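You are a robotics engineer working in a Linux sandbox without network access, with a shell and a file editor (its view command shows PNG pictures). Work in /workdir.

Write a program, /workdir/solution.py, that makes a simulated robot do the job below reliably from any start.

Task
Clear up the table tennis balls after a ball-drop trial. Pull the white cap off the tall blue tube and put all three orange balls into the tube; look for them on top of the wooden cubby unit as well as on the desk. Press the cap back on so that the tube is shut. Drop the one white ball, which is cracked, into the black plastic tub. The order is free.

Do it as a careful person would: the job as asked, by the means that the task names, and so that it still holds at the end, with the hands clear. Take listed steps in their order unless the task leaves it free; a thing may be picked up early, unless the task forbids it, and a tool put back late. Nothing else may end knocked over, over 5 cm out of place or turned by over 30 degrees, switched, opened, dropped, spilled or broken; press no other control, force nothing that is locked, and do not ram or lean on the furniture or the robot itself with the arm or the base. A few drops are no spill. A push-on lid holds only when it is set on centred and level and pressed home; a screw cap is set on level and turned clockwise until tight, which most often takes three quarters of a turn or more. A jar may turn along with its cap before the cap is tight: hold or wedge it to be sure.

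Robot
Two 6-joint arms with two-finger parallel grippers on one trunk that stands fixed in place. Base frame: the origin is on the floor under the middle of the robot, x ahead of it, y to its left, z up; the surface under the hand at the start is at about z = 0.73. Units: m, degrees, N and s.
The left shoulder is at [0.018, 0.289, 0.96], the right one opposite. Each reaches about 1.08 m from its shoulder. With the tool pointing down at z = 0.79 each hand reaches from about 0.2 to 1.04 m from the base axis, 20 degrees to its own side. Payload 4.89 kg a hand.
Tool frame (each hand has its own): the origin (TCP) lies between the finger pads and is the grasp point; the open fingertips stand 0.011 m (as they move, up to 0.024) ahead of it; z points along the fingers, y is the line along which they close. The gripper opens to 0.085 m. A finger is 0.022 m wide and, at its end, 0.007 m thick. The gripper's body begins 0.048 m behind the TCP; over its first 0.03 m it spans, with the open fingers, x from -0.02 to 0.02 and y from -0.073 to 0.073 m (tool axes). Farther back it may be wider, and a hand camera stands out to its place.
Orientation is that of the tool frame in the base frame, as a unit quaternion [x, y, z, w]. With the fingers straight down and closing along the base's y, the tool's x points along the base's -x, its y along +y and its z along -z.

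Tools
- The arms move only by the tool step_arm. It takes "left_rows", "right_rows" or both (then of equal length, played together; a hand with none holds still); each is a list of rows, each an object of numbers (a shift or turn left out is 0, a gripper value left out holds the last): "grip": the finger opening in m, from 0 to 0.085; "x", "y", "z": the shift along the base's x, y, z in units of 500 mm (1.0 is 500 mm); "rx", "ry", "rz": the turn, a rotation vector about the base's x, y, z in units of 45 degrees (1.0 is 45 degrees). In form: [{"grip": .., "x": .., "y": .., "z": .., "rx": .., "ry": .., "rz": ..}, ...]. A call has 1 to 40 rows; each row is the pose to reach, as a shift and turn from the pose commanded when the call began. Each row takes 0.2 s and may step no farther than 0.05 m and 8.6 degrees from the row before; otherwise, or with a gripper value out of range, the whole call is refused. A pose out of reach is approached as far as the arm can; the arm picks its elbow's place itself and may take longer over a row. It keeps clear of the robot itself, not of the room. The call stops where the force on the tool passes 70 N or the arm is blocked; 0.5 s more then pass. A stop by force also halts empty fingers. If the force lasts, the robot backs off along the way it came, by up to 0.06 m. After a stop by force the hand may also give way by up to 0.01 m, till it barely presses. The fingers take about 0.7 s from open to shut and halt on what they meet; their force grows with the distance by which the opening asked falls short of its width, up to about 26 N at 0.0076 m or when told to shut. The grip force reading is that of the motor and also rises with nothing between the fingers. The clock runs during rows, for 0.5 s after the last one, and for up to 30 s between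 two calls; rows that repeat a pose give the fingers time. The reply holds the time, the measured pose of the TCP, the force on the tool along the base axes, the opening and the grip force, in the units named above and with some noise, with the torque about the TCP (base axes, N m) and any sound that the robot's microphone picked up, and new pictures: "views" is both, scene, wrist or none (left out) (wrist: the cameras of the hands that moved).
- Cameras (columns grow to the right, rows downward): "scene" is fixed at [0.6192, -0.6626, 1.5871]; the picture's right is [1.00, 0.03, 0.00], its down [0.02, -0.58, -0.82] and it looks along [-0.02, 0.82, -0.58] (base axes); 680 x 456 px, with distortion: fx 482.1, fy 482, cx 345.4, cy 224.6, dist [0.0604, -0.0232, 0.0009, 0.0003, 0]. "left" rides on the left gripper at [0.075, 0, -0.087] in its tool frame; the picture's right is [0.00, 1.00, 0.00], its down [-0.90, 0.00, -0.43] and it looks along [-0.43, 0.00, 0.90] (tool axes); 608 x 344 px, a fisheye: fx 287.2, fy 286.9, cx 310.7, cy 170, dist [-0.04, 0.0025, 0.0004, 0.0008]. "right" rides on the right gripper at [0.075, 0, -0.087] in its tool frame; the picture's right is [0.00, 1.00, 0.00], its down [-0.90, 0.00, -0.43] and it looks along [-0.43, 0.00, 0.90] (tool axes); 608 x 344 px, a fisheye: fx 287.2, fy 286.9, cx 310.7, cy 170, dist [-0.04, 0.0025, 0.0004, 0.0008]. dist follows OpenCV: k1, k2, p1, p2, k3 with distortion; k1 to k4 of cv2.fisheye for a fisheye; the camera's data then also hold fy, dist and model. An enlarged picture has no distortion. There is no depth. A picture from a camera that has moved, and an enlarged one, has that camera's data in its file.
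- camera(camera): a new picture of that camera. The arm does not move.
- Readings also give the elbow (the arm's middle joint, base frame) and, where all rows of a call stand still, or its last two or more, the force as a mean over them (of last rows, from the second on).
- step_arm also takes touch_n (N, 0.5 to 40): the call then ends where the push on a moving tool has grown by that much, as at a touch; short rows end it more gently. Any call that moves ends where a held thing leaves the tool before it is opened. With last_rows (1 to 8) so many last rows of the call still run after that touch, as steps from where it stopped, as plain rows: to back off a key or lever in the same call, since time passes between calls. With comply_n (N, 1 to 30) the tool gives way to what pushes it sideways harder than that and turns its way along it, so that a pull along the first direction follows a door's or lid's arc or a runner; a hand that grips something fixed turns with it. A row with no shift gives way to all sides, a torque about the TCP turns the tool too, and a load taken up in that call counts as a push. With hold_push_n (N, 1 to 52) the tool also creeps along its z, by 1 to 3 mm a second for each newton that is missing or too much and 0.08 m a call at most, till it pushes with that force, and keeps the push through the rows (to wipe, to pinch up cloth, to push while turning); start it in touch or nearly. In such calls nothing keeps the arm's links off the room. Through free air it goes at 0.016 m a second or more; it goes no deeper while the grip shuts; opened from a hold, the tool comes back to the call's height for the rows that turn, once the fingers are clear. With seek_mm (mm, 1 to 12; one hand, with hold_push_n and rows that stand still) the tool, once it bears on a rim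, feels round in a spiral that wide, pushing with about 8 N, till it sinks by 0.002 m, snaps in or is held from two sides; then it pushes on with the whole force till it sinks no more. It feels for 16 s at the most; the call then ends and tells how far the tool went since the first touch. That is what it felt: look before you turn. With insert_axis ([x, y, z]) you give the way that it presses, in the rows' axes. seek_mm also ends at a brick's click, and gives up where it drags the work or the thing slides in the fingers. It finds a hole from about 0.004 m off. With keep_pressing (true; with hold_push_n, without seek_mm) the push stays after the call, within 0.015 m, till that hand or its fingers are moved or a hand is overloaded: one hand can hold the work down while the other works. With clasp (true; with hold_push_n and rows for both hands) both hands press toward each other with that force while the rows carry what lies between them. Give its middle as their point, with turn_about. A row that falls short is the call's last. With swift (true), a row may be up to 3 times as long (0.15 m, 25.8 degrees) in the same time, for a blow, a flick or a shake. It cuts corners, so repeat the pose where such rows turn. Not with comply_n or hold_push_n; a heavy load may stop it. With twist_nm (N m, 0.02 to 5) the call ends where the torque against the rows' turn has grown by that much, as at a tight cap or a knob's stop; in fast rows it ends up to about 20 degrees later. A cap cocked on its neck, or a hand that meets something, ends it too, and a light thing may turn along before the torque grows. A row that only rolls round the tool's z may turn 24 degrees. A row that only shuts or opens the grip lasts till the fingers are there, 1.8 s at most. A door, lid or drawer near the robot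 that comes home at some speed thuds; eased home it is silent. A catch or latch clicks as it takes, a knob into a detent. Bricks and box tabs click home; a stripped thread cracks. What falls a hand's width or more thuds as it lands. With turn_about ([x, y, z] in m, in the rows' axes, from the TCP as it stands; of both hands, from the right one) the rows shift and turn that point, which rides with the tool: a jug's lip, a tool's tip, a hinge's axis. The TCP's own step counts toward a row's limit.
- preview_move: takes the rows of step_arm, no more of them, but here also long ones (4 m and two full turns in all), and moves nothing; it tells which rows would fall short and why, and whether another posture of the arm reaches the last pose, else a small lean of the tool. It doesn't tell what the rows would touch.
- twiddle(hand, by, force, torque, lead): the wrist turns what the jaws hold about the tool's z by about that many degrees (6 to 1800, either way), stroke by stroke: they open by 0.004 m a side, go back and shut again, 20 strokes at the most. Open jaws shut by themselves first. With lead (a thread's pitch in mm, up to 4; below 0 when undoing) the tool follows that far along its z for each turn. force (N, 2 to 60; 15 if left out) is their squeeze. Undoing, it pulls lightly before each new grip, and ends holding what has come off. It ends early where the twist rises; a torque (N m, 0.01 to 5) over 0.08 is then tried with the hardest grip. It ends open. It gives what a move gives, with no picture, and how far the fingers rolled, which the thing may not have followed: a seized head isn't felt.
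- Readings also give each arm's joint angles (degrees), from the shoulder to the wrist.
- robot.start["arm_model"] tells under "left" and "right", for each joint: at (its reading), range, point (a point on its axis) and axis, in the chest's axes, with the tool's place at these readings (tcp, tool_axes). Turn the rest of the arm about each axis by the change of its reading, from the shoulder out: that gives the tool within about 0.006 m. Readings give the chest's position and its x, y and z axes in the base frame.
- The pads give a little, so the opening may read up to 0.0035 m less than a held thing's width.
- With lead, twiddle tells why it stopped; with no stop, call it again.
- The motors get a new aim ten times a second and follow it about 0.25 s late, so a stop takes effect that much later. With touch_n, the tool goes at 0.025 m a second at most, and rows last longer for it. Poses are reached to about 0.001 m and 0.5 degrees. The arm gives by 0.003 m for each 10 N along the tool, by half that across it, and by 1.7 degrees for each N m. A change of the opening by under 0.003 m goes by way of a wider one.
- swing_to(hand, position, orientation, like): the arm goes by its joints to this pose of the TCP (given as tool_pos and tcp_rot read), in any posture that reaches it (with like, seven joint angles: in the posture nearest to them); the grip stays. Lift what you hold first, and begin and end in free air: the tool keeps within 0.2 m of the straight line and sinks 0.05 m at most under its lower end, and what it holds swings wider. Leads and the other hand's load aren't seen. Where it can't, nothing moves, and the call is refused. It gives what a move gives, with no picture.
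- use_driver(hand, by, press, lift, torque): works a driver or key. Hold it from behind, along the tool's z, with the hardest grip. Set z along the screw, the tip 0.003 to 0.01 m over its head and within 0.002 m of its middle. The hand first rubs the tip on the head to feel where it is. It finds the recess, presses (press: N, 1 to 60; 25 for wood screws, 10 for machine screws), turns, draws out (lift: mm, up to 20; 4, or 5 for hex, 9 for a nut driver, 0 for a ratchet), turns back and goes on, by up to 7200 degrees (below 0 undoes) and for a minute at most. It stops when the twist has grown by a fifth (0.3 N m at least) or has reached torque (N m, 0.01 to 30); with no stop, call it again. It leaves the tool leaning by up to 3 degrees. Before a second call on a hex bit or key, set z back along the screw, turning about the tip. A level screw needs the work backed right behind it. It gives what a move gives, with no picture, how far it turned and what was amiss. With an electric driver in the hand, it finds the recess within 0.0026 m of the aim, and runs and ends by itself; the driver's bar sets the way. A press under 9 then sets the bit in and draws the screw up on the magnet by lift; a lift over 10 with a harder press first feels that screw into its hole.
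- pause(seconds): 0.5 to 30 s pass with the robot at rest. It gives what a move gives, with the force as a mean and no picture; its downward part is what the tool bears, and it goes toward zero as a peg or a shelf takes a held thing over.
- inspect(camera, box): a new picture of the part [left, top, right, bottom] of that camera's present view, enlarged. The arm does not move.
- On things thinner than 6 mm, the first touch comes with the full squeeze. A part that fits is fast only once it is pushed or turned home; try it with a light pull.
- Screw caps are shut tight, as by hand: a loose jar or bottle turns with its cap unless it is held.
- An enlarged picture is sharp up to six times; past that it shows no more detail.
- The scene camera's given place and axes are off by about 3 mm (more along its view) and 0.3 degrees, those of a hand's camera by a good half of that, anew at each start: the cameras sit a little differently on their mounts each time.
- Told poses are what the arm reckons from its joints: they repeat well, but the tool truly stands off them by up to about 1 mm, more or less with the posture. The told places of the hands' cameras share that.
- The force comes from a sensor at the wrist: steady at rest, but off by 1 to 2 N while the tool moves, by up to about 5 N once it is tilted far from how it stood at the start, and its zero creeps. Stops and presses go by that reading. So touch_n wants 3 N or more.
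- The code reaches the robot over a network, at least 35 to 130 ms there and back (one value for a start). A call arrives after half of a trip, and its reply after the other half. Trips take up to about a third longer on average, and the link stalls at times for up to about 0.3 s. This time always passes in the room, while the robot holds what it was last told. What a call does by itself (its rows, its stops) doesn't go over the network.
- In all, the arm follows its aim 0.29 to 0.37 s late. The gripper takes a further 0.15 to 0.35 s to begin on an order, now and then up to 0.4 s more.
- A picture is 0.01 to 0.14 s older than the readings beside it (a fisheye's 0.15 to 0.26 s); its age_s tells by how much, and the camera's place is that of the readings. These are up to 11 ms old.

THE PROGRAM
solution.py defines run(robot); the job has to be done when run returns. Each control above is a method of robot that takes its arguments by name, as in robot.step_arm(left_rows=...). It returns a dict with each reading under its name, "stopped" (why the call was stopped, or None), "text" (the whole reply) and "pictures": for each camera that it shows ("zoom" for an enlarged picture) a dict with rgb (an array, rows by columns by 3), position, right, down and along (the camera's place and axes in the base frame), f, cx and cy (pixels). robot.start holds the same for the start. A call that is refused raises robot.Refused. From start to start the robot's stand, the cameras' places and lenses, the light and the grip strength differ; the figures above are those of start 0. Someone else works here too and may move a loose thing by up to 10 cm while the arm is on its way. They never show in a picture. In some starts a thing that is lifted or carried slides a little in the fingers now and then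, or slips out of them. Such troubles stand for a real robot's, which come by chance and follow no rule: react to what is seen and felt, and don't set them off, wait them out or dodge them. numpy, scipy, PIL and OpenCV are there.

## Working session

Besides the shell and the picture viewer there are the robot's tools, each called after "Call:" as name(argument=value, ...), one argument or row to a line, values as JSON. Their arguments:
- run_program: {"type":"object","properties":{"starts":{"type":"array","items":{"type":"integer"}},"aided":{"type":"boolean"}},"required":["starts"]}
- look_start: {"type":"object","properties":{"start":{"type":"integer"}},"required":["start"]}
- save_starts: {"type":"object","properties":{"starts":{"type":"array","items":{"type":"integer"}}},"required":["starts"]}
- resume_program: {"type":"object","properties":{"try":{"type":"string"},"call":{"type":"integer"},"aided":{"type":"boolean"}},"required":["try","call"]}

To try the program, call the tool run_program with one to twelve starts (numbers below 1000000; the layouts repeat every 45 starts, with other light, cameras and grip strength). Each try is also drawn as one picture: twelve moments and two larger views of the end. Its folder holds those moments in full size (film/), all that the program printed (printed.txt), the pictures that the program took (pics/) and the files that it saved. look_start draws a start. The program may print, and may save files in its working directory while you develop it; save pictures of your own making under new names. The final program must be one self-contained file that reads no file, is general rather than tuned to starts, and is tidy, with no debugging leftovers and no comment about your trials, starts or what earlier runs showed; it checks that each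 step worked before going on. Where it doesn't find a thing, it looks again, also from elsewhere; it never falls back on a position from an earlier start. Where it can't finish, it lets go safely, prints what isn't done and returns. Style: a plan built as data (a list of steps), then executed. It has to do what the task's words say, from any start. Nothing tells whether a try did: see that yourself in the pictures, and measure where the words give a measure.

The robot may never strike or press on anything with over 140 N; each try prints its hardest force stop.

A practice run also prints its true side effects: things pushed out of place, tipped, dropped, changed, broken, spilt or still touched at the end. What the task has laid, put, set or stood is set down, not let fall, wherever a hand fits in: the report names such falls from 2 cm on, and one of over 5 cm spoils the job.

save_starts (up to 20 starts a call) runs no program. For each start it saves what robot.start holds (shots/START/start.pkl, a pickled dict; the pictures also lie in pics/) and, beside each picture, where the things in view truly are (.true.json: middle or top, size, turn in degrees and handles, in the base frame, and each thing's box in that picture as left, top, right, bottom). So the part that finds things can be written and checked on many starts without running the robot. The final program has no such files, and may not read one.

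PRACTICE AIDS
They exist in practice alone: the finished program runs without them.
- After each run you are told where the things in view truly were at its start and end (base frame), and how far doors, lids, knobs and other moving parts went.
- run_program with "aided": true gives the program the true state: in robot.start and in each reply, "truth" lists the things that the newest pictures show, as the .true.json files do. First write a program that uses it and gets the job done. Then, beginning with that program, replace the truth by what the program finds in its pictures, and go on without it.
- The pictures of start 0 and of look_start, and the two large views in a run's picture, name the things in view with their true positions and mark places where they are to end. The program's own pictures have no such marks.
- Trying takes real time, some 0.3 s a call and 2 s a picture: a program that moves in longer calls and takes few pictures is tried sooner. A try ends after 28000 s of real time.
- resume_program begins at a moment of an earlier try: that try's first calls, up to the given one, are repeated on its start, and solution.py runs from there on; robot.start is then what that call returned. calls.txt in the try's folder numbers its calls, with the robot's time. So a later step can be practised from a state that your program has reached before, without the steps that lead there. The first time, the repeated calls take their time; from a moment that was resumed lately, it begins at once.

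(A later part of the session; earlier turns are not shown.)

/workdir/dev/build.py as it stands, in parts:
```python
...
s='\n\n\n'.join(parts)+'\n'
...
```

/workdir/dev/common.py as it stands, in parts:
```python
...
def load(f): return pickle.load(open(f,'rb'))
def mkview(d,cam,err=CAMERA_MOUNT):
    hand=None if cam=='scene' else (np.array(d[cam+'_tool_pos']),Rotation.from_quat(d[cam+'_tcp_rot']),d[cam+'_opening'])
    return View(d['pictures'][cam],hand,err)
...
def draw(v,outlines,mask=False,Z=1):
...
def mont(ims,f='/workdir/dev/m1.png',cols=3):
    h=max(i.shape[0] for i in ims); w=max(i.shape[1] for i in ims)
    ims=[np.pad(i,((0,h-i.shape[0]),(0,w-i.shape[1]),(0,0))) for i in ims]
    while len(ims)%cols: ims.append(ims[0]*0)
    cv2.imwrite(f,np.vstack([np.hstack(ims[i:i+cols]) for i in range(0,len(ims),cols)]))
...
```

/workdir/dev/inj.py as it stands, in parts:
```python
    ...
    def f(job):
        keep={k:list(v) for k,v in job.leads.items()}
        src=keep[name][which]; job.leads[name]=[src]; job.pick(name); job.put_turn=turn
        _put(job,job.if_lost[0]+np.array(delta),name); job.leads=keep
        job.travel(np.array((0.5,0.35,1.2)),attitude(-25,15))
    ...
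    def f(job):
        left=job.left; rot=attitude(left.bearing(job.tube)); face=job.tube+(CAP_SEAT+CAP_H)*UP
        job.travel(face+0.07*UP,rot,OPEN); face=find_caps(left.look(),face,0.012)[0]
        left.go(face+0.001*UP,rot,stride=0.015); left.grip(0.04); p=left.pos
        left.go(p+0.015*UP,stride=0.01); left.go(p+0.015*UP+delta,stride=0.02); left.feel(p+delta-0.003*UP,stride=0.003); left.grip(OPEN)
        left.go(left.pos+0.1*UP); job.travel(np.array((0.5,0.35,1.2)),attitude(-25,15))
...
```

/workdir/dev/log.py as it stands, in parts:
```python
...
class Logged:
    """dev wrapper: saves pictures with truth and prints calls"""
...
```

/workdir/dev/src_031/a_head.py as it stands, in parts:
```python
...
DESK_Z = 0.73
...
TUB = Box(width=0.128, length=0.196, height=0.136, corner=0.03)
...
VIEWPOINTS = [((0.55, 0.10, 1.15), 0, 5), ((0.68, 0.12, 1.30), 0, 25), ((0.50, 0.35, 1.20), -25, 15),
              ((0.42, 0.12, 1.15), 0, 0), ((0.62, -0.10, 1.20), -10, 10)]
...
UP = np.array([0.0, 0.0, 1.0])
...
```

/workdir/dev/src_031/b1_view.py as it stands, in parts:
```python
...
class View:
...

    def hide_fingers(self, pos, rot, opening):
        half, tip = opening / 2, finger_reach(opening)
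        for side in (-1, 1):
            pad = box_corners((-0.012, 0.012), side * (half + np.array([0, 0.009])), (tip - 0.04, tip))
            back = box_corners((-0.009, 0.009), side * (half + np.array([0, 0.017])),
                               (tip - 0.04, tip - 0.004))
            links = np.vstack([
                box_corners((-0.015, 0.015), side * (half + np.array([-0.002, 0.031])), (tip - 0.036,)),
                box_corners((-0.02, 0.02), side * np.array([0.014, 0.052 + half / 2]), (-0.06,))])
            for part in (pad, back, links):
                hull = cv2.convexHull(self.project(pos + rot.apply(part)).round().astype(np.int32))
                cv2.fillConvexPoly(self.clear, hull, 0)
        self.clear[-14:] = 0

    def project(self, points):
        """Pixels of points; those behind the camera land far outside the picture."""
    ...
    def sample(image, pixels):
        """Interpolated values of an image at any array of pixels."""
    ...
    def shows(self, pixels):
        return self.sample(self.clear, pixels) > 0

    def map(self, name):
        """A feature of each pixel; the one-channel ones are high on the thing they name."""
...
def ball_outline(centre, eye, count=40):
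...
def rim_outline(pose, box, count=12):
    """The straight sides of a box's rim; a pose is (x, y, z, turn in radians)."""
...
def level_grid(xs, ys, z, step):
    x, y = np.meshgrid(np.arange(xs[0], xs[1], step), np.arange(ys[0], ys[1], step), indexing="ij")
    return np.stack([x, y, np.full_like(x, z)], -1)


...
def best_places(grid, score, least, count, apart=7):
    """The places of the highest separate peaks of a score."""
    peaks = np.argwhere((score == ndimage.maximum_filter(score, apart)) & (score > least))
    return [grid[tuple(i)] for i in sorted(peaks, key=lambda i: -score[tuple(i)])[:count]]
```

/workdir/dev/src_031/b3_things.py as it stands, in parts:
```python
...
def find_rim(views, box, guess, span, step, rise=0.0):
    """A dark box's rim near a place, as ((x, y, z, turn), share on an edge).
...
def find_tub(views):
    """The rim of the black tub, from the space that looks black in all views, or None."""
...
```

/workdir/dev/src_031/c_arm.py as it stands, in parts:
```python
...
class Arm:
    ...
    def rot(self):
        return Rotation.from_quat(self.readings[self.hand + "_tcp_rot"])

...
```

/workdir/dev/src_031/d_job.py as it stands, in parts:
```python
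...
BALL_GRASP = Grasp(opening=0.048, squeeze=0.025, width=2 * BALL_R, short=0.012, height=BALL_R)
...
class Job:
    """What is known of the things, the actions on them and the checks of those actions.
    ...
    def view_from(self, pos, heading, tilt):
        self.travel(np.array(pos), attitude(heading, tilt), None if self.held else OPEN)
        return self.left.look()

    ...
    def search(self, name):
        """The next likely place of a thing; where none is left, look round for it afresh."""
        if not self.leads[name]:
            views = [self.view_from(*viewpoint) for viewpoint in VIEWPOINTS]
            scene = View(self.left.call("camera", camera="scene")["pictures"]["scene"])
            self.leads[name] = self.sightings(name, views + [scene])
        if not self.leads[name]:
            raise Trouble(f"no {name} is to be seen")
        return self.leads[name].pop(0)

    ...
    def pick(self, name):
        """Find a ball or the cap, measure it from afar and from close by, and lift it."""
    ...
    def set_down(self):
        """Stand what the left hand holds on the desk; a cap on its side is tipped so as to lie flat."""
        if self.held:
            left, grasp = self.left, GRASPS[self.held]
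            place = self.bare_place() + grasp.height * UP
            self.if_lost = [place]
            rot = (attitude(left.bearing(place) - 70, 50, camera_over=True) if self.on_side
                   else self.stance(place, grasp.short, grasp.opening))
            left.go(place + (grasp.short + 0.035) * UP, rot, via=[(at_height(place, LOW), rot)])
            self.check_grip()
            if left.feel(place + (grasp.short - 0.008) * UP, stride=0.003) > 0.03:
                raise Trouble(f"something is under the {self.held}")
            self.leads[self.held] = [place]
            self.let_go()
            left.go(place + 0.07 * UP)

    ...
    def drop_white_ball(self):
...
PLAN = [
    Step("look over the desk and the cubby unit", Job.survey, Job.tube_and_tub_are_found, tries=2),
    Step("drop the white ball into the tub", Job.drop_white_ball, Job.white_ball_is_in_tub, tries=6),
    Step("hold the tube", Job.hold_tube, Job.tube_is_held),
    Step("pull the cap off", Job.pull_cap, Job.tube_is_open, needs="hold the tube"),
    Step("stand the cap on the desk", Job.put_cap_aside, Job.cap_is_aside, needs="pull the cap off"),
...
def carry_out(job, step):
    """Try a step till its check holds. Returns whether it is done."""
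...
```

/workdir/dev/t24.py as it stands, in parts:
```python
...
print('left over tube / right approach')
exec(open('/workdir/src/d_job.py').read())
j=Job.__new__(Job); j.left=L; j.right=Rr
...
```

```bash
cd /workdir; grep -E "find_rim|^!!|^==" runs/033_start15/log.txt | head -50 | cut -c1-200; ls runs/033_start15/*.pkl | head -60; cat dev/t38.py; sed -n 1,40p dev/t44.py; cat dev/common.py | head -60
```

```text
== look over the desk and the cubby unit
      find_rim -> [[0.8698 0.2164 1.024  0.003 ], 0.5257] (0.3s)
      find_rim -> [[0.8697 0.2164 1.024  0.0021], 0.5314] (0.3s)
      find_rim -> [[ 1.0711  0.1906  0.9199 -1.5818], 0.2906] (0.3s)
      find_rim -> [[ 1.1161  0.2292  0.871  -0.0064], 0.2845] (0.3s)
      find_rim -> [[ 0.2649  0.0491  0.9204 -0.0023], 0.2133] (0.3s)
      find_rim -> [[0.214  0.0116 0.9783 0.0054], 0.2635] (0.3s)
== drop the white ball into the tub
!! inject at white
!! injected
      find_rim -> [[0.6612 0.0696 0.762  0.0042], 0.9703] (0.1s)
      find_rim -> [[1.0191 0.2635 0.9173 0.6215], 0.2287] (0.3s)
      find_rim -> [[1.0054 0.2826 0.9176 0.6181], 0.2545] (0.3s)
!! Trying to drop the white ball into the tub: no tub is to be seen
      find_rim -> [[ 1.0555  0.182   0.8419 -1.5694], 0.2547] (0.3s)
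      find_rim -> [[ 1.0472  0.1746  0.8525 -1.5762], 0.3093] (0.3s)
      find_rim -> [[1.0057 0.2835 0.9245 0.6227], 0.2428] (0.3s)
      find_rim -> [[1.0061 0.2825 0.9225 0.6198], 0.2520] (0.3s)
!! Trying to drop the white ball into the tub: no tub is to be seen
      find_rim -> [[0.9876 0.2777 0.9141 0.0541], 0.2809] (0.3s)
      find_rim -> [[1.0078 0.278  0.9047 0.2541], 0.2115] (0.3s)
      find_rim -> [[ 1.0557  0.1824  0.8419 -1.5727], 0.3137] (0.3s)
      find_rim -> [[1.1031 0.1909 0.7968 0.512 ], 0.2555] (0.3s)
!! Trying to drop the white ball into the tub: no tub is to be seen
      find_rim -> [[ 1.0551  0.1822  0.8416 -1.5671], 0.3381] (0.3s)
      find_rim -> [[1.1038 0.1894 0.8002 0.5181], 0.2507] (0.3s)
      find_rim -> [[ 0.9371  0.2932  0.9446 -1.5853], 0.3070] (0.3s)
      find_rim -> [[ 0.8978  0.2384  0.9985 -0.0117], 0.3094] (0.3s)
!! Trying to drop the white ball into the tub: no tub is to be seen
      find_rim -> [[ 1.0051  0.2777  0.9143 -0.0119], 0.3100] (0.3s)
      find_rim -> [[1.0019 0.2778 0.9052 0.2498], 0.2397] (0.3s)
      find_rim -> [[ 1.0536  0.1827  0.8423 -1.5697], 0.3404] (0.3s)
      find_rim -> [[1.0962 0.2029 0.7995 0.499 ], 0.2295] (0.3s)
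!! Trying to drop the white ball into the tub: no tub is to be seen
      find_rim -> [[ 0.9377  0.2933  0.9447 -1.582 ], 0.3550] (0.3s)
      find_rim -> [[0.8953 0.2334 1.0014 0.0011], 0.3315] (0.3s)
      find_rim -> [[0.8736 0.2174 1.0139 0.008 ], 0.5549] (0.3s)
      find_rim -> [[0.8714 0.2164 1.0189 0.0042], 0.5285] (0.3s)
      find_rim -> [[0.8648 0.2153 1.0189 0.0011], 1.0000] (0.1s)
      find_rim -> [[ 0.8645  0.2094  1.0189 -0.0001], 0.8537] (0.0s)
      find_rim -> [[0.8651 0.2092 1.0189 0.0017], 0.8748] (0.1s)
== hold the tube
!! inject at hold the tube
!! injected
== pull the cap off
== stand the cap on the desk
== put the first orange ball into the tube
      find_rim -> [[0.6608 0.0694 0.762  0.0007], 1.0000] (0.1s)
== put the second orange ball into the tube
!! inject at second
runs/033_start15/rep_004_survey-viewfrom_left.pkl
runs/033_start15/rep_007_survey-viewfrom_left.pkl
runs/033_start15/rep_010_survey-viewfrom_left.pkl
runs/033_start15/rep_013_search-viewfrom_left.pkl
runs/033_start15/rep_016_search-viewfrom_left.pkl
runs/033_start15/rep_019_search-viewfrom_left.pkl
runs/033_start15/rep_022_search-viewfrom_left.pkl
runs/033_start15/rep_025_search-viewfrom_left.pkl
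runs/033_start15/rep_026_search-viewfrom_scene.pkl
runs/033_start15/rep_030_dropwhiteball-pick_left.pkl
runs/033_start15/rep_034_pick-lookclosely_left.pkl
runs/033_start15/rep_041_search-viewfrom_left.pkl
runs/033_start15/rep_044_search-viewfrom_left.pkl
runs/033_start15/rep_047_search-viewfrom_left.pkl
runs/033_start15/rep_050_search-viewfrom_left.pkl
runs/033_start15/rep_053_search-viewfrom_left.pkl
runs/033_start15/rep_054_search-viewfrom_scene.pkl
runs/033_start15/rep_058_search-viewfrom_left.pkl
runs/033_start15/rep_061_search-viewfrom_left.pkl
runs/033_start15/rep_064_search-viewfrom_left.pkl
runs/033_start15/rep_067_search-viewfrom_left.pkl
runs/033_start15/rep_070_search-viewfrom_left.pkl
runs/033_start15/rep_071_search-viewfrom_scene.pkl
runs/033_start15/rep_075_search-viewfrom_left.pkl
runs/033_start15/rep_078_search-viewfrom_left.pkl
runs/033_start15/rep_081_search-viewfrom_left.pkl
runs/033_start15/rep_084_search-viewfrom_left.pkl
runs/033_start15/rep_087_search-viewfrom_left.pkl
runs/033_start15/rep_088_search-viewfrom_scene.pkl
runs/033_start15/rep_092_search-viewfrom_left.pkl
runs/033_start15/rep_095_search-viewfrom_left.pkl
runs/033_start15/rep_098_search-viewfrom_left.pkl
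runs/033_start15/rep_101_search-viewfrom_left.pkl
runs/033_start15/rep_104_search-viewfrom_left.pkl
runs/033_start15/rep_105_search-viewfrom_scene.pkl
runs/033_start15/rep_109_search-viewfrom_left.pkl
runs/033_start15/rep_112_search-viewfrom_left.pkl
runs/033_start15/rep_115_search-viewfrom_left.pkl
runs/033_start15/rep_118_search-viewfrom_left.pkl
runs/033_start15/rep_121_search-viewfrom_left.pkl
runs/033_start15/rep_122_search-viewfrom_scene.pkl
runs/033_start15/rep_126_search-viewfrom_left.pkl
runs/033_start15/rep_129_search-viewfrom_left.pkl
runs/033_start15/rep_132_search-viewfrom_left.pkl
runs/033_start15/rep_135_search-viewfrom_left.pkl
runs/033_start15/rep_138_search-viewfrom_left.pkl
runs/033_start15/rep_139_search-viewfrom_scene.pkl
runs/033_start15/rep_142_dropwhiteball-lookintotub_left.pkl
runs/033_start15/rep_145_attempt-dropwhiteball_left.pkl
runs/033_start15/rep_150_whiteballisintub-lookintotub_left.pkl
runs/033_start15/rep_154_search-viewfrom_left.pkl
runs/033_start15/rep_157_search-viewfrom_left.pkl
runs/033_start15/rep_160_search-viewfrom_left.pkl
runs/033_start15/rep_163_search-viewfrom_left.pkl
runs/033_start15/rep_166_search-viewfrom_left.pkl
runs/033_start15/rep_167_search-viewfrom_scene.pkl
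runs/033_start15/rep_170_holdtube-viewfrom_left.pkl
runs/033_start15/rep_173_attempt-holdtube_right.pkl
runs/033_start15/rep_176_attempt-holdtube_right.pkl
runs/033_start15/rep_179_attempt-holdtube_right.pkl
exec(open('/workdir/dev/common.py').read())
np.set_printoptions(precision=3)
from multiprocessing import Pool
def one(run):
    L=pics(run,'left'); sc=picview(pics(run,'scene')[0])
    views=[sc,picview(pics(run,'right')[0])]+[picview(p) for p in L[:4]]
    return run.split('/')[-1],find_tub(views),find_tub([sc]+views[3:])
with Pool(2) as p:
    for r in p.map(one,sorted(glob.glob('/workdir/runs/026_*'))+sorted(glob.glob('/workdir/runs/014_*'))): print(*r)
__name__='x'
exec(open('/workdir/dev/t42.py').read())
__name__='__main__'
from multiprocessing import Pool
def pale(view):
    """Pixels about as light and as colourless as the desk."""
    tone,light=view.map('tone'),view.map('light')
    change=tone-np.median(tone[(view.clear>0)&(light>np.percentile(light[view.clear>0],70))],axis=0)
    return ((np.ptp(change,axis=-1)<0.2)&(change.mean(-1)>-0.75)).astype(np.float32)
def outline(middle,turn,eye):
    return cap_outline(middle+(CAP_H-CAP_R)*UP,eye) if turn is None else side_outline(middle,turn,eye)
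def joint(views,grid,K=5):
    P=[pale(v) for v in views]
    shown=np.array([v.shows(v.project(grid)) for v in views])
    busy=[]
    for v,p in zip(views,P):
        size=int(0.05*v.focal[0]/np.linalg.norm(grid.mean((0,1))-v.origin))|1
        e=cv2.blur(np.minimum(np.abs(v.map('fine')),0.02),(size,size)); px=v.project(grid)
        busy.append((v.sample(e,px)>BUSY*np.percentile(e[v.clear>0],10))&(v.sample(cv2.blur(p,(size//3|1,)*2),px)>0.8))
    keep=(np.array(busy)&shown).sum(0)>=min(2,len(views))
    turns=[None,*np.radians(np.arange(0,180,15))]
    scores=np.zeros((len(turns),)+grid.shape[:2]); pts=grid[keep]
    for i,t in enumerate(turns):
        for v,p,s in zip(views,P,shown):
            o=outline(pts,t,v.origin); px=v.project(o.mean(-2)); mid=px.mean(-2,keepdims=True)
            inner=v.sample(p,mid+0.7*(px-mid)).mean(-1)
            scores[i][keep]+=np.maximum(v.match(o,'fine',0.7,0.002),0)**2*inner**3*s[keep]
    scores=np.sqrt(scores/np.maximum(shown.sum(0),min(3,len(views))))
    best=scores.max(0); full=np.concatenate([grid,scores.argmax(0)[...,None],best[...,None]],-1)
    return best_places(full,best,0.1,K,apart=15),keep.mean()
BUSY=1.25
def flats():
    out=[]
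    for run in sorted(glob.glob('/workdir/runs/02[78]_*')):
        m=re.findall(r'^end \(array\(\[(.*?)\]\), (\d+)',open(run+'/log.txt').read(),re.M)
        if m: out.append((run.split('start')[-1]+'/flat'+m[0][1],sorted(glob.glob(run+'/rep_*_flat-far*.pkl')),np.array(m[0][0].split(','),float),None))
    return out
def one(case):
    name,fs,c,h=case; views=[view_of(f) for f in fs]; t=time.time()
    z=DESK_Z+CAP_R+0.001
import pickle,glob,sys,os,time
for _f in sorted(glob.glob('/workdir/src/[abc]*.py')): exec(compile(open(_f).read(),_f,'exec'))
np.set_printoptions(precision=2,suppress=True,linewidth=200)
def load(f): return pickle.load(open(f,'rb'))
def mkview(d,cam,err=CAMERA_MOUNT):
    hand=None if cam=='scene' else (np.array(d[cam+'_tool_pos']),Rotation.from_quat(d[cam+'_tcp_rot']),d[cam+'_opening'])
    return View(d['pictures'][cam],hand,err)
def tru(d,name): return [np.array(t['centre']) for t in d['truth'] if t['name']==name]
def draw(v,outlines,mask=False,Z=1):
    im=v.rgb[:,:,::-1].astype(np.uint8).copy()
    if mask: im[v.clear==0]=im[v.clear==0]//2+np.array([0,60,0],np.uint8)
    im=cv2.resize(im,None,fx=Z,fy=Z,interpolation=cv2.INTER_CUBIC)
    for o in outlines:
        p,n=v.trace(o)
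        for a,b in zip(p,n):
            a=(a+.5)*Z-.5
            if np.abs(a).max()<5000: cv2.line(im,tuple(a.round().astype(int)),tuple((a+3*b).round().astype(int)),(0,255,0),1); cv2.circle(im,tuple(a.round().astype(int)),1,(255,0,255),-1)
    return im
def mont(ims,f='/workdir/dev/m1.png',cols=3):
    h=max(i.shape[0] for i in ims); w=max(i.shape[1] for i in ims)
    ims=[np.pad(i,((0,h-i.shape[0]),(0,w-i.shape[1]),(0,0))) for i in ims]
    while len(ims)%cols: ims.append(ims[0]*0)
    cv2.imwrite(f,np.vstack([np.hstack(ims[i:i+cols]) for i in range(0,len(ims),cols)]))
RUNS=sorted(glob.glob('/workdir/runs/00[56]_start*'))
def start_of(run): return int(run.split('start')[-1])
RUNS9=sorted(glob.glob('/workdir/runs/009_start*'))
def rep(run,tag,i=0): return load(sorted(glob.glob(run+f'/rep_*_{tag}.pkl'))[i])
def vw(run,tag,i=0): return mkview(rep(run,tag,i),tag.split('_')[1])
MOUNT=pickle.load(open('/workdir/dev/mounts.pkl','rb'))
def vw(run,tag,i=0): c=tag.split('_')[1]; return mkview(rep(run,tag,i),c,MOUNT[run][c])
import json
def picview(path,opening=OPEN):
    j=json.load(open(path+'.json')); j['rgb']=cv2.imread(path+'.png')[:,:,::-1]
    if 'scene' in path: return View(j)
    A=np.array([j['right'],j['down'],j['along']]); T=np.array([[0,1,0],[-0.9013,0,-0.4332],[-0.4332,0,0.9013]])
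    rot=Rotation.from_matrix(A.T@T); pos=np.array(j['position'])-rot.apply(CAMERA_MOUNT)
    return View(j,(pos,rot,opening))
def pics(run,cam): return [f[:-4] for f in sorted(glob.glob(run+f'/pics/*_{cam}.png'))]
```

```bash
cd /workdir; cat > dev/t49.py <<'EOF'
exec(open('/workdir/dev/common.py').read())
fs=sorted(glob.glob('/workdir/runs/033_start15/rep_0[45]*search*'))[:6]
views=[mkview(load(f),f.split('_')[-1][:-4]) for f in fs]
rim=np.array([0.867,0.212,1.024,0])
ims=[]
for v in views:
    im=draw(v,[rim_outline(rim,TUB)],True); light=v.map('light')
    dark=light<np.percentile(light[v.clear>0],75)-0.9
    ims.append(cv2.resize(im,(608,344)))
mont(ims)
EOF
python3 dev/t49.py
```

```text
(no output)
```

View /workdir/dev/m1.png

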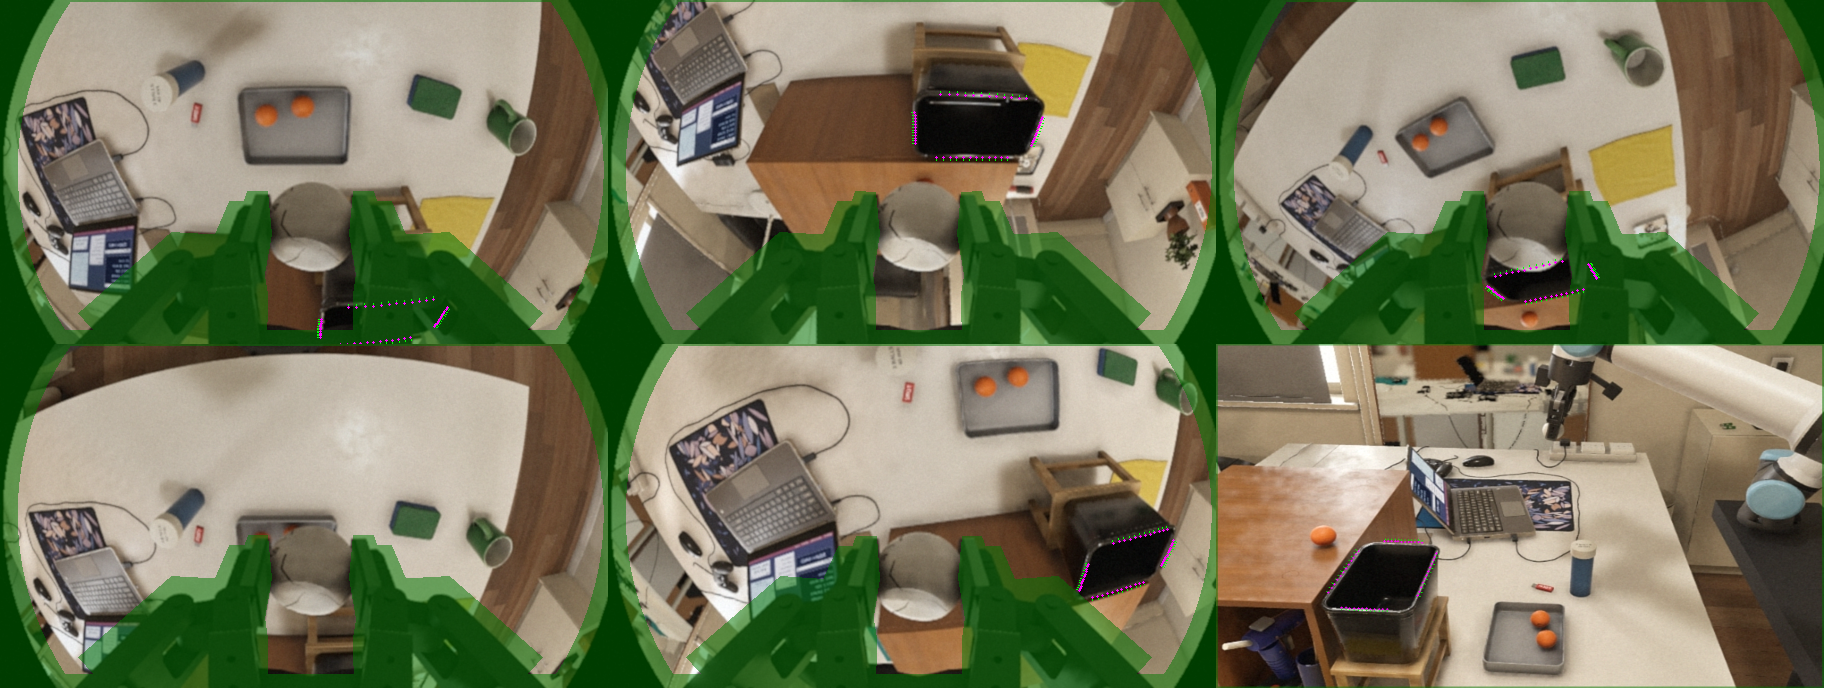

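```bash
cd /workdir; python3 - <<'EOF'
p='src/b1_view.py'; s=open(p).read()
def rep(a,b):
    global s
    assert s.count(a)==1,(s.count(a),a); s=s.replace(a,b)
rep('''    def hide_fingers(self, pos, rot, opening):
''','''    def hide(self, points):
        """Leave out the part of the picture that a body with these corners covers."""
        cv2.fillConvexPoly(self.clear, cv2.convexHull(self.project(points).round().astype(np.int32)), 0)

    def hide_fingers(self, pos, rot, opening):
''')
rep('''                hull = cv2.convexHull(self.project(pos + rot.apply(part)).round().astype(np.int32))
                cv2.fillConvexPoly(self.clear, hull, 0)
''','''                self.hide(pos + rot.apply(part))
''')
open(p,'w').write(s)
EOF
cat > dev/t50.py <<'EOF'
exec(open('/workdir/dev/common.py').read())
np.set_printoptions(precision=3)
from multiprocessing import Pool
def sets(pat):
    for run in sorted(glob.glob(pat)):
        fs=sorted(glob.glob(run+'/rep_*search*.pkl'))
        for i in range(0,len(fs),6):
            if load(fs[i])['left_opening']<0.045: yield run.split('/')[-1],fs[i:i+6]
def one(c):
    name,fs=c; out=[name]
    for mask in (0,1):
        views=[mkview(load(f),f.split('_')[-1][:-4]) for f in fs]
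        if mask:
            for v in views[:5]: v.hide(ball_outline(v.hand[0]+v.hand[1].apply(0.012*UP),v.origin)[:,0])
        out.append(find_tub(views))
    return out
with Pool(2) as p:
    for r in p.imap(one,list(sets(sys.argv[1]))): print(*r)
EOF
python3 dev/t50.py '/workdir/runs/033_start1[567]'
```

```text
033_start15 None [0.872 0.216 1.019 0.001]
033_start15 [0.886 0.216 1.019 0.019] [0.886 0.216 1.019 0.02 ]
033_start15 None [0.872 0.216 1.019 0.003]
033_start15 None [0.885 0.216 1.019 0.022]
033_start15 None [0.884 0.216 1.02  0.006]
033_start15 [0.874 0.218 1.012 0.004] [0.874 0.218 1.011 0.004]
033_start16 [0.815 0.265 1.024 0.048] [0.815 0.265 1.024 0.053]
033_start17 [ 0.818  0.213  1.025 -0.   ] [0.83  0.212 1.025 0.005]
```

```bash
cd /workdir; python3 - <<'EOF'
p='src/d_job.py'; s=open(p).read()
def rep(a,b):
    global s
    assert s.count(a)==1,(s.count(a),a); s=s.replace(a,b)
rep('''            views = [self.view_from(*viewpoint) for viewpoint in VIEWPOINTS]
''','''            views = [self.view_from(*viewpoint) for viewpoint in VIEWPOINTS]
            if self.held:
                for view in views:
                    view.hide_held_ball()
''')
rep('''            if self.held:
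                for view in views:
                    view.hide_held_ball()
''','''            if self.held:       # leave out the ball between the fingers
                for view in views:
                    pos, rot, _ = view.hand
                    view.hide(ball_outline(pos + rot.apply(BALL_GRASP.short * UP), view.origin)[:, 0])
''')
open(p,'w').write(s)
EOF
cat > dev/e8.py <<'EOF'
# dev: search for the tub with the white ball in hand, then with an empty hand
def run(robot):
    robot=Logged(robot); job=Job(robot); robot.tag='survey'
    carry_out(job,PLAN[0]); print('survey',job.tub); robot.tag='pick'; job.pick('white ball')
    robot.tag='search'
    try: print('held',job.search('tub'))
    except Trouble as t: print(t)
    robot.tag='drop'; job.drop_white_ball()
    robot.tag='search'
    try: print('empty',job.search('tub'))
    except Trouble as t: print(t)
EOF
python3 dev/build.py log.py e8.py
```

```text
1577 lines
```

Call:
run_program(
  starts=[0,1,2,3,4,6,8,24,27,33,44,6651],
)

```text
start 0: the program ran to its end; ended at 88 s after 64 calls; force stops 0; side effects: none; picture: runs/034_start0/film.png
truly, at the start (base frame, m): ball tube middle [0.55, -0.12, 0.797], turned -180.0 degrees; table tennis ball middle [0.992, 0.13, 1.046], turned 44.0 degrees; table tennis ball middle [0.62, 0.085, 0.754], turned -15.0 degrees; table tennis ball middle [0.635, 0.02, 0.754], turned 179.0 degrees; cracked ball middle [0.696, 0.003, 0.751], turned -83.0 degrees; plastic tub middle [0.867, 0.212, 0.956], turned -180.0 degrees
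truly, at the end (base frame, m): ball tube middle [0.55, -0.12, 0.797], turned -180.0 degrees; table tennis ball middle [0.992, 0.13, 1.046], turned 44.0 degrees; table tennis ball middle [0.62, 0.085, 0.754], turned -15.0 degrees; table tennis ball middle [0.635, 0.02, 0.754], turned 179.0 degrees; plastic tub middle [0.867, 0.212, 0.956], turned 180.0 degrees; ball tube cap middle [0.55, -0.12, 0.868], turned -180.0 degrees
survey [0.8703 0.2153 1.0196 0.0011]
held [0.8692 0.2164 1.0201 0.0031]
empty [ 0.8702  0.2165  1.0201 -0.0075]

start 1: the program ran to its end; ended at 92 s after 64 calls; force stops 0; side effects: none; picture: runs/034_start1/film.png
truly, at the start (base frame, m): ball tube middle [0.5, -0.07, 0.797], turned -180.0 degrees; table tennis ball middle [0.942, 0.18, 1.046], turned 44.0 degrees; table tennis ball middle [0.57, 0.135, 0.754], turned -15.0 degrees; table tennis ball middle [0.585, 0.07, 0.754], turned 179.0 degrees; cracked ball middle [0.646, 0.053, 0.751], turned -83.0 degrees; plastic tub middle [0.817, 0.262, 0.956], turned -180.0 degrees; ball tube cap middle [0.5, -0.07, 0.868], turned -180.0 degrees
truly, at the end (base frame, m): ball tube middle [0.5, -0.07, 0.797], turned -180.0 degrees; table tennis ball middle [0.942, 0.18, 1.046], turned 44.0 degrees; table tennis ball middle [0.57, 0.135, 0.754], turned -15.0 degrees; table tennis ball middle [0.585, 0.07, 0.754], turned 179.0 degrees; cracked ball middle [0.827, 0.259, 0.909], turned -24.0 degrees; plastic tub middle [0.817, 0.262, 0.956], turned 180.0 degrees; ball tube cap middle [0.5, -0.07, 0.868], turned -180.0 degrees
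survey [ 0.8252  0.2659  1.02   -0.0027]
held [0.8211 0.2641 1.0234 0.0069]
empty [0.8226 0.2663 1.0218 0.0006]

start 2: the program ran to its end; ended at 91 s after 64 calls; force stops 0; side effects: none; picture: runs/034_start2/film.png
truly, at the start (base frame, m): ball tube middle [0.5, -0.12, 0.797], turned -180.0 degrees; table tennis ball middle [0.942, 0.13, 1.046], turned 44.0 degrees; table tennis ball middle [0.57, 0.085, 0.754], turned -15.0 degrees; table tennis ball middle [0.585, 0.02, 0.754], turned 179.0 degrees; cracked ball middle [0.646, 0.003, 0.751], turned -83.0 degrees; plastic tub middle [0.817, 0.212, 0.956], turned -180.0 degrees; ball tube cap middle [0.5, -0.12, 0.868], turned -180.0 degrees
truly, at the end (base frame, m): ball tube middle [0.5, -0.12, 0.797], turned -180.0 degrees; table tennis ball middle [0.942, 0.13, 1.046], turned 44.0 degrees; table tennis ball middle [0.57, 0.085, 0.754], turned -15.0 degrees; table tennis ball middle [0.585, 0.02, 0.754], turned 179.0 degrees; cracked ball middle [0.816, 0.21, 0.909], turned -29.0 degrees; plastic tub middle [0.817, 0.212, 0.956], turned 180.0 degrees; ball tube cap middle [0.5, -0.12, 0.868], turned -180.0 degrees
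survey [0.8203 0.2156 1.0218 0.    ]
held [0.8184 0.2164 1.0171 0.0077]
empty [ 0.8191  0.2157  1.023  -0.0017]

start 3: the program ran to its end; ended at 92 s after 64 calls; force stops 0; side effects: none; picture: runs/034_start3/film.png
truly, at the start (base frame, m): ball tube middle [0.55, -0.12, 0.797], turned -180.0 degrees; table tennis ball middle [0.992, 0.13, 1.046], turned 44.0 degrees; table tennis ball middle [0.62, 0.085, 0.754], turned -15.0 degrees; table tennis ball middle [0.635, 0.02, 0.754], turned 179.0 degrees; cracked ball middle [0.696, 0.003, 0.751], turned -83.0 degrees; plastic tub middle [0.867, 0.212, 0.956], turned -180.0 degrees
truly, at the end (base frame, m): ball tube middle [0.55, -0.12, 0.797], turned -180.0 degrees; table tennis ball middle [0.992, 0.13, 1.046], turned 44.0 degrees; table tennis ball middle [0.62, 0.085, 0.754], turned -15.0 degrees; table tennis ball middle [0.635, 0.02, 0.754], turned 179.0 degrees; cracked ball middle [0.874, 0.216, 0.908], turned -30.0 degrees; plastic tub middle [0.867, 0.212, 0.956], turned 180.0 degrees; ball tube cap middle [0.55, -0.12, 0.868], turned -180.0 degrees
survey [ 0.871   0.2162  1.0219 -0.0053]
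held [0.8796 0.2161 1.0246 0.0035]
empty [ 0.867   0.2158  1.025  -0.0062]

start 4: the program ran to its end; ended at 95 s after 64 calls; force stops 0; side effects: none; picture: runs/034_start4/film.png
truly, at the start (base frame, m): ball tube middle [0.5, -0.07, 0.797], turned 180.0 degrees; table tennis ball middle [0.942, 0.18, 1.046], turned 44.0 degrees; table tennis ball middle [0.57, 0.135, 0.754], turned -15.0 degrees; table tennis ball middle [0.585, 0.07, 0.754], turned 179.0 degrees; cracked ball middle [0.646, 0.053, 0.751], turned -83.0 degrees; plastic tub middle [0.817, 0.262, 0.956], turned 180.0 degrees; ball tube cap middle [0.5, -0.07, 0.868], turned 180.0 degrees
truly, at the end (base frame, m): ball tube middle [0.5, -0.07, 0.797], turned 180.0 degrees; table tennis ball middle [0.942, 0.18, 1.046], turned 44.0 degrees; table tennis ball middle [0.57, 0.135, 0.754], turned -15.0 degrees; table tennis ball middle [0.585, 0.07, 0.754], turned 179.0 degrees; plastic tub middle [0.817, 0.262, 0.956], turned 180.0 degrees; ball tube cap middle [0.5, -0.07, 0.868], turned 180.0 degrees
truly, parts that move: glue gun trigger slides from 0 (shut) to 7 (open) mm: -0 at the start, -0 to -0 on the way, -0 at the end; glue gun power button slides from 0 (shut) to 2 (open) mm: -0 at the start, -0 to -0 on the way, -0 at the end
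survey [ 0.8211  0.2643  1.0216 -0.0112]
held [0.8214 0.2635 1.0219 0.0039]
empty [ 0.8211  0.2646  1.0217 -0.    ]

start 6: the program ran to its end; ended at 92 s after 64 calls; force stops 0; side effects: none; picture: runs/034_start6/film.png
truly, at the start (base frame, m): ball tube middle [0.55, -0.12, 0.797], turned 180.0 degrees; table tennis ball middle [0.992, 0.13, 1.046], turned 44.0 degrees; table tennis ball middle [0.62, 0.085, 0.754], turned -15.0 degrees; table tennis ball middle [0.635, 0.02, 0.754], turned 179.0 degrees; cracked ball middle [0.696, 0.003, 0.751], turned -83.0 degrees; plastic tub middle [0.867, 0.212, 0.956], turned 180.0 degrees; ball tube cap middle [0.55, -0.12, 0.868], turned 180.0 degrees
truly, at the end (base frame, m): ball tube middle [0.55, -0.12, 0.797], turned 180.0 degrees; table tennis ball middle [0.992, 0.13, 1.046], turned 44.0 degrees; table tennis ball middle [0.62, 0.085, 0.754], turned -15.0 degrees; table tennis ball middle [0.635, 0.02, 0.754], turned 179.0 degrees; cracked ball middle [0.876, 0.213, 0.908], turned -32.0 degrees; plastic tub middle [0.867, 0.212, 0.956], turned 180.0 degrees; ball tube cap middle [0.55, -0.12, 0.868], turned 180.0 degrees
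truly, parts that move: glue gun trigger slides from 0 (shut) to 7 (open) mm: -0 at the start, -0 to -0 on the way, -0 at the end
survey [ 0.8688  0.2152  1.0253 -0.0045]
held [ 0.8625  0.2149  1.0243 -0.0333]
empty [ 0.8684  0.2153  1.0249 -0.0005]

start 8: the program ran to its end; ended at 90 s after 64 calls; force stops 0; side effects: none; picture: runs/034_start8/film.png
truly, at the start (base frame, m): ball tube middle [0.5, -0.12, 0.797], turned 180.0 degrees; table tennis ball middle [0.942, 0.13, 1.046], turned 44.0 degrees; table tennis ball middle [0.57, 0.085, 0.754], turned -15.0 degrees; table tennis ball middle [0.585, 0.02, 0.754], turned 179.0 degrees; cracked ball middle [0.646, 0.003, 0.751], turned -83.0 degrees; plastic tub middle [0.817, 0.212, 0.956], turned 180.0 degrees; ball tube cap middle [0.5, -0.12, 0.868], turned 180.0 degrees
truly, at the end (base frame, m): ball tube middle [0.5, -0.12, 0.797], turned 180.0 degrees; table tennis ball middle [0.942, 0.13, 1.046], turned 44.0 degrees; table tennis ball middle [0.57, 0.085, 0.754], turned -15.0 degrees; table tennis ball middle [0.585, 0.02, 0.754], turned 179.0 degrees; cracked ball middle [0.819, 0.218, 0.908], turned -19.0 degrees; plastic tub middle [0.817, 0.212, 0.956], turned 180.0 degrees; ball tube cap middle [0.5, -0.12, 0.868], turned 180.0 degrees
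survey [ 0.8206  0.2149  1.0202 -0.0056]
held [ 0.8188  0.2149  1.0235 -0.0093]
empty [ 0.8198  0.2153  1.0214 -0.0046]

start 24: the program ran to its end; ended at 96 s after 64 calls; force stops 0; side effects: none; picture: runs/034_start24/film.png
truly, at the start (base frame, m): ball tube middle [0.5, -0.07, 0.797], turned 180.0 degrees; table tennis ball middle [0.942, 0.18, 1.046], turned 44.0 degrees; table tennis ball middle [0.57, 0.135, 0.754], turned -15.0 degrees; table tennis ball middle [0.585, 0.07, 0.754], turned 179.0 degrees; cracked ball middle [0.646, 0.053, 0.751], turned -83.0 degrees; plastic tub middle [0.817, 0.262, 0.956], turned 180.0 degrees; ball tube cap middle [0.5, -0.07, 0.868], turned 180.0 degrees
truly, at the end (base frame, m): ball tube middle [0.5, -0.07, 0.797], turned 180.0 degrees; table tennis ball middle [0.942, 0.18, 1.046], turned 44.0 degrees; table tennis ball middle [0.57, 0.135, 0.754], turned -15.0 degrees; table tennis ball middle [0.585, 0.07, 0.754], turned 179.0 degrees; plastic tub middle [0.817, 0.262, 0.956], turned 180.0 degrees; ball tube cap middle [0.5, -0.07, 0.868], turned 180.0 degrees
truly, parts that move: glue gun power button slides from 0 (shut) to 2 (open) mm: -0 at the start, -0 to -0 on the way, -0 at the end
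survey [0.8196 0.2653 1.0214 0.0023]
held [0.8321 0.2654 1.022  0.0063]
empty [ 0.8196  0.2652  1.0221 -0.0044]

start 27: the program ran to its end; ended at 90 s after 64 calls; force stops 0; side effects: none; picture: runs/034_start27/film.png
truly, at the start (base frame, m): ball tube middle [0.5, -0.12, 0.797], turned -180.0 degrees; table tennis ball middle [0.942, 0.13, 1.046], turned 44.0 degrees; table tennis ball middle [0.57, 0.085, 0.754], turned -15.0 degrees; table tennis ball middle [0.585, 0.02, 0.754], turned 179.0 degrees; cracked ball middle [0.646, 0.003, 0.751], turned -83.0 degrees; plastic tub middle [0.817, 0.212, 0.956], turned -180.0 degrees; ball tube cap middle [0.5, -0.12, 0.868], turned -180.0 degrees
truly, at the end (base frame, m): ball tube middle [0.5, -0.12, 0.797], turned -180.0 degrees; table tennis ball middle [0.942, 0.13, 1.046], turned 44.0 degrees; table tennis ball middle [0.57, 0.085, 0.754], turned -15.0 degrees; table tennis ball middle [0.585, 0.02, 0.754], turned 179.0 degrees; cracked ball middle [0.804, 0.184, 0.909], turned 46.0 degrees; plastic tub middle [0.817, 0.212, 0.956], turned -180.0 degrees; ball tube cap middle [0.5, -0.12, 0.868], turned -180.0 degrees
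survey [ 0.8204  0.2143  1.021  -0.    ]
held [0.8331 0.2147 1.0223 0.0081]
empty [0.8198 0.2147 1.0218 0.0013]

start 33: the program ran to its end; ended at 88 s after 64 calls; force stops 0; side effects: none; picture: runs/034_start33/film.png
truly, at the start (base frame, m): ball tube middle [0.5, -0.12, 0.797], turned 180.0 degrees; table tennis ball middle [0.942, 0.13, 1.046], turned 44.0 degrees; table tennis ball middle [0.57, 0.085, 0.754], turned -15.0 degrees; table tennis ball middle [0.585, 0.02, 0.754], turned 179.0 degrees; cracked ball middle [0.646, 0.003, 0.751], turned -83.0 degrees; plastic tub middle [0.817, 0.212, 0.956], turned 180.0 degrees
truly, at the end (base frame, m): ball tube middle [0.5, -0.12, 0.797], turned 180.0 degrees; table tennis ball middle [0.942, 0.13, 1.046], turned 44.0 degrees; table tennis ball middle [0.57, 0.085, 0.754], turned -15.0 degrees; table tennis ball middle [0.585, 0.02, 0.754], turned 179.0 degrees; plastic tub middle [0.817, 0.212, 0.956], turned 180.0 degrees; ball tube cap middle [0.5, -0.12, 0.868], turned 180.0 degrees
truly, parts that move: glue gun trigger slides from 0 (shut) to 7 (open) mm: -0 at the start, -0 to -0 on the way, -0 at the end; glue gun power button slides from 0 (shut) to 2 (open) mm: -0 at the start, -0 to -0 on the way, -0 at the end
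survey [ 0.8224  0.214   1.0205 -0.0027]
held [ 0.8189  0.2145  1.0242 -0.0067]
empty [ 0.8201  0.2149  1.0224 -0.0012]

start 44: the program ran to its end; ended at 93 s after 64 calls; force stops 0; side effects: none; picture: runs/034_start44/film.png
truly, at the start (base frame, m): ball tube middle [0.5, -0.12, 0.797], turned 180.0 degrees; table tennis ball middle [0.942, 0.13, 1.046], turned 44.0 degrees; table tennis ball middle [0.57, 0.085, 0.754], turned -15.0 degrees; table tennis ball middle [0.585, 0.02, 0.754], turned 179.0 degrees; cracked ball middle [0.646, 0.003, 0.751], turned -83.0 degrees; plastic tub middle [0.817, 0.212, 0.956], turned 180.0 degrees; ball tube cap middle [0.5, -0.12, 0.868], turned 180.0 degrees
truly, at the end (base frame, m): ball tube middle [0.5, -0.12, 0.797], turned 180.0 degrees; table tennis ball middle [0.942, 0.13, 1.046], turned 44.0 degrees; table tennis ball middle [0.57, 0.085, 0.754], turned -15.0 degrees; table tennis ball middle [0.585, 0.02, 0.754], turned 179.0 degrees; plastic tub middle [0.817, 0.212, 0.956], turned 180.0 degrees; ball tube cap middle [0.5, -0.12, 0.868], turned 180.0 degrees
survey [ 0.8203  0.214   1.0212 -0.0006]
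held [0.8199 0.2139 1.0228 0.0054]
empty [ 0.82    0.2147  1.0221 -0.0018]

start 6651: the program ran to its end; ended at 94 s after 64 calls; force stops 0; side effects: none; picture: runs/034_start6651/film.png
truly, at the start (base frame, m): ball tube middle [0.5, -0.12, 0.797], turned 180.0 degrees; table tennis ball middle [0.942, 0.13, 1.046], turned 44.0 degrees; table tennis ball middle [0.57, 0.085, 0.754], turned -15.0 degrees; table tennis ball middle [0.585, 0.02, 0.754], turned 179.0 degrees; cracked ball middle [0.646, 0.003, 0.751], turned -83.0 degrees; plastic tub middle [0.817, 0.212, 0.956], turned 180.0 degrees
truly, at the end (base frame, m): ball tube middle [0.5, -0.12, 0.797], turned 180.0 degrees; table tennis ball middle [0.942, 0.13, 1.046], turned 44.0 degrees; table tennis ball middle [0.57, 0.085, 0.754], turned -15.0 degrees; table tennis ball middle [0.585, 0.02, 0.754], turned 179.0 degrees; plastic tub middle [0.817, 0.212, 0.956], turned 180.0 degrees; ball tube cap middle [0.5, -0.12, 0.868], turned 180.0 degrees
survey [0.8213 0.2141 1.0197 0.0035]
held [ 0.8592  0.2534  0.9563 -1.589 ]
empty [ 0.8193  0.2153  1.0214 -0.0013]
```

```bash
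cd /workdir; cat > dev/t51.py <<'EOF'
exec(open('/workdir/dev/common.py').read())
np.set_printoptions(precision=3)
from multiprocessing import Pool
def sets():
    for run in sorted(glob.glob('/workdir/runs/033_start1[567]')+glob.glob('/workdir/runs/034*')):
        fs=sorted(glob.glob(run+'/rep_*search*.pkl'))
        for i in range(0,len(fs),6):
            if '034' in run or load(fs[i])['left_opening']<0.045: yield run,fs[i:i+6]
def views_of(fs):
    views=[mkview(load(f),f.split('_')[-1][:-4]) for f in fs]
    if views[0].hand[2]<0.045:
        for v in views[:5]: v.hide(ball_outline(v.hand[0]+v.hand[1].apply(0.012*UP),v.origin)[:,0])
    return views
def true_tub(run):
    n=int(run.split('start')[-1])%45%3
    return np.array([(0.867,0.212,1.022),(0.817,0.262,1.022),(0.817,0.212,1.022)][n]) if '6651' not in run else np.array([0.817,0.212,1.022])
def blackness(views):
    step = 0.015
    grid = np.stack([level_grid((0.25, 1.15), (-0.65, 0.65), z, step) for z in np.arange(DESK_Z + step, DESK_Z + 0.45, step)], 2)
    black = seen = 0
    for view in views:
        pixels, light = view.project(grid), view.map("light")
        shown = view.shows(pixels)
        dark = view.sample(light, pixels) < np.percentile(light[view.clear > 0], 75) - 0.9
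        black, seen = black + (dark & shown), seen + shown
    return grid,ndimage.uniform_filter((black / np.maximum(seen, 3)) ** 3, (8, 8, 7), mode="constant")
def one(c):
    run,fs=c; views=views_of(fs); t=true_tub(run); grid,score=blackness(views); mid=t-TUB.height/2*UP
    near=np.linalg.norm(grid-mid,axis=-1)<0.015
    out='%s %s true %.2f |'%(run.split('/')[-1],'held' if views[0].hand[2]<0.045 else 'empt',score[near].max())
    for m in best_places(grid,score,0.2,3,apart=9):
        out+=' %s %.2f'%(m-mid,score[np.linalg.norm(grid-m,axis=-1)<1e-6][0])
    out+=' | at truth %.2f'%find_rim(views,TUB,t,0.012,0.012,0.018)[1]
    return out
if __name__=='__main__':
  with Pool(2) as p:
    for r in p.imap(one,list(sets())): print(r)
EOF
python3 dev/t51.py
```

```text
033_start15 held true 0.77 | [ 0.223 -0.007 -0.149] 0.88 [ 0.028 -0.022  0.016] 0.86 | at truth 0.63
033_start15 held true 0.74 | [ 0.223 -0.007 -0.164] 0.85 [0.028 0.053 0.016] 0.85 | at truth 0.61
033_start15 held true 0.70 | [ 0.223  0.008 -0.149] 0.82 [0.043 0.068 0.001] 0.81 | at truth 0.58
033_start15 held true 0.72 | [ 0.223  0.008 -0.149] 0.82 [ 0.043  0.068 -0.014] 0.82 [ 0.058 -0.007 -0.059] 0.82 | at truth 0.56
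033_start15 held true 0.71 | [ 0.223  0.008 -0.149] 0.83 [ 0.043  0.023 -0.029] 0.82 | at truth 0.54
033_start15 held true 0.73 | [0.043 0.053 0.001] 0.86 [ 0.133  0.053 -0.074] 0.83 | at truth 0.54
033_start16 held true 0.74 | [0.003 0.003 0.046] 0.86 [ 0.198 -0.057 -0.164] 0.65 | at truth 0.64
033_start17 held true 0.75 | [ 0.063  0.023 -0.044] 0.92 | at truth 0.59
034_start0 held true 0.90 | [ 0.043 -0.007 -0.014] 0.96 | at truth 0.56
034_start0 empt true 0.89 | [ 0.043 -0.007 -0.029] 0.95 | at truth 0.61
034_start1 held true 0.44 | [ 0.003 -0.027  0.061] 0.64 [ 0.228 -0.012 -0.164] 0.41 [ 0.198  0.108 -0.164] 0.30 | at truth 0.48
034_start1 empt true 0.56 | [ 0.228  0.018 -0.164] 0.85 [ 0.003 -0.027  0.046] 0.67 | at truth 0.54
034_start2 held true 0.77 | [ 0.003 -0.007  0.046] 0.89 [ 0.198 -0.037 -0.164] 0.41 | at truth 0.52
034_start2 empt true 0.79 | [0.003 0.008 0.046] 0.89 | at truth 0.51
034_start24 held true 0.87 | [-0.017  0.038  0.016] 0.93 [ 0.013 -0.802 -0.164] 0.22 | at truth 0.24
034_start24 empt true 0.86 | [-0.017  0.053  0.031] 0.91 [-0.002 -0.802 -0.164] 0.24 | at truth 0.38
034_start27 held true 0.52 | [ 0.133 -0.037 -0.164] 0.89 [-0.047 -0.022  0.046] 0.80 | at truth 0.65
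034_start27 empt true 0.63 | [ 0.118 -0.007 -0.149] 0.95 [-0.047 -0.022  0.046] 0.84 [-0.212 -0.112  0.151] 0.21 | at truth 0.63
034_start3 held true 0.76 | [-0.002  0.008  0.046] 0.88 [ 0.193 -0.037 -0.164] 0.85 [-0.557 -0.292 -0.089] 0.27 | at truth 0.64
034_start3 empt true 0.78 | [ 0.193 -0.007 -0.149] 0.97 [-0.002 -0.007  0.046] 0.86 [-0.557 -0.292 -0.089] 0.26 | at truth 0.58
034_start33 held true 0.92 | [-0.017 -0.022  0.016] 0.93 | at truth 0.64
034_start33 empt true 0.90 | [ 0.028 -0.037 -0.029] 0.91 | at truth 0.49
034_start4 held true 0.70 | [ 0.213  0.018 -0.164] 0.91 [0.033 0.033 0.016] 0.89 | at truth 0.65
034_start4 empt true 0.72 | [ 0.213  0.003 -0.164] 0.93 [0.033 0.033 0.016] 0.88 | at truth 0.56
034_start44 held true 0.75 | [ 0.003 -0.022  0.046] 0.81 [ 0.168 -0.037 -0.149] 0.39 | at truth 0.56
034_start44 empt true 0.81 | [0.003 0.008 0.046] 0.88 [ 0.168 -0.007 -0.164] 0.54 | at truth 0.59
034_start6 held true 0.85 | [ 0.013 -0.022  0.031] 0.89 [ 0.208 -0.022 -0.164] 0.77 [-0.557 -0.232 -0.059] 0.24 | at truth 0.55
034_start6 empt true 0.85 | [ 0.208 -0.007 -0.164] 0.95 [ 0.013 -0.007  0.031] 0.89 [-0.557 -0.232 -0.059] 0.23 | at truth 0.60
034_start6651 held true 0.68 | [ 0.123  0.098 -0.074] 0.93 | at truth 0.59
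034_start6651 empt true 0.72 | [ 0.078 -0.022 -0.029] 0.91 | at truth 0.59
034_start8 held true 0.77 | [0.018 0.038 0.031] 0.86 | at truth 0.67
034_start8 empt true 0.76 | [0.018 0.023 0.031] 0.86 | at truth 0.69
```

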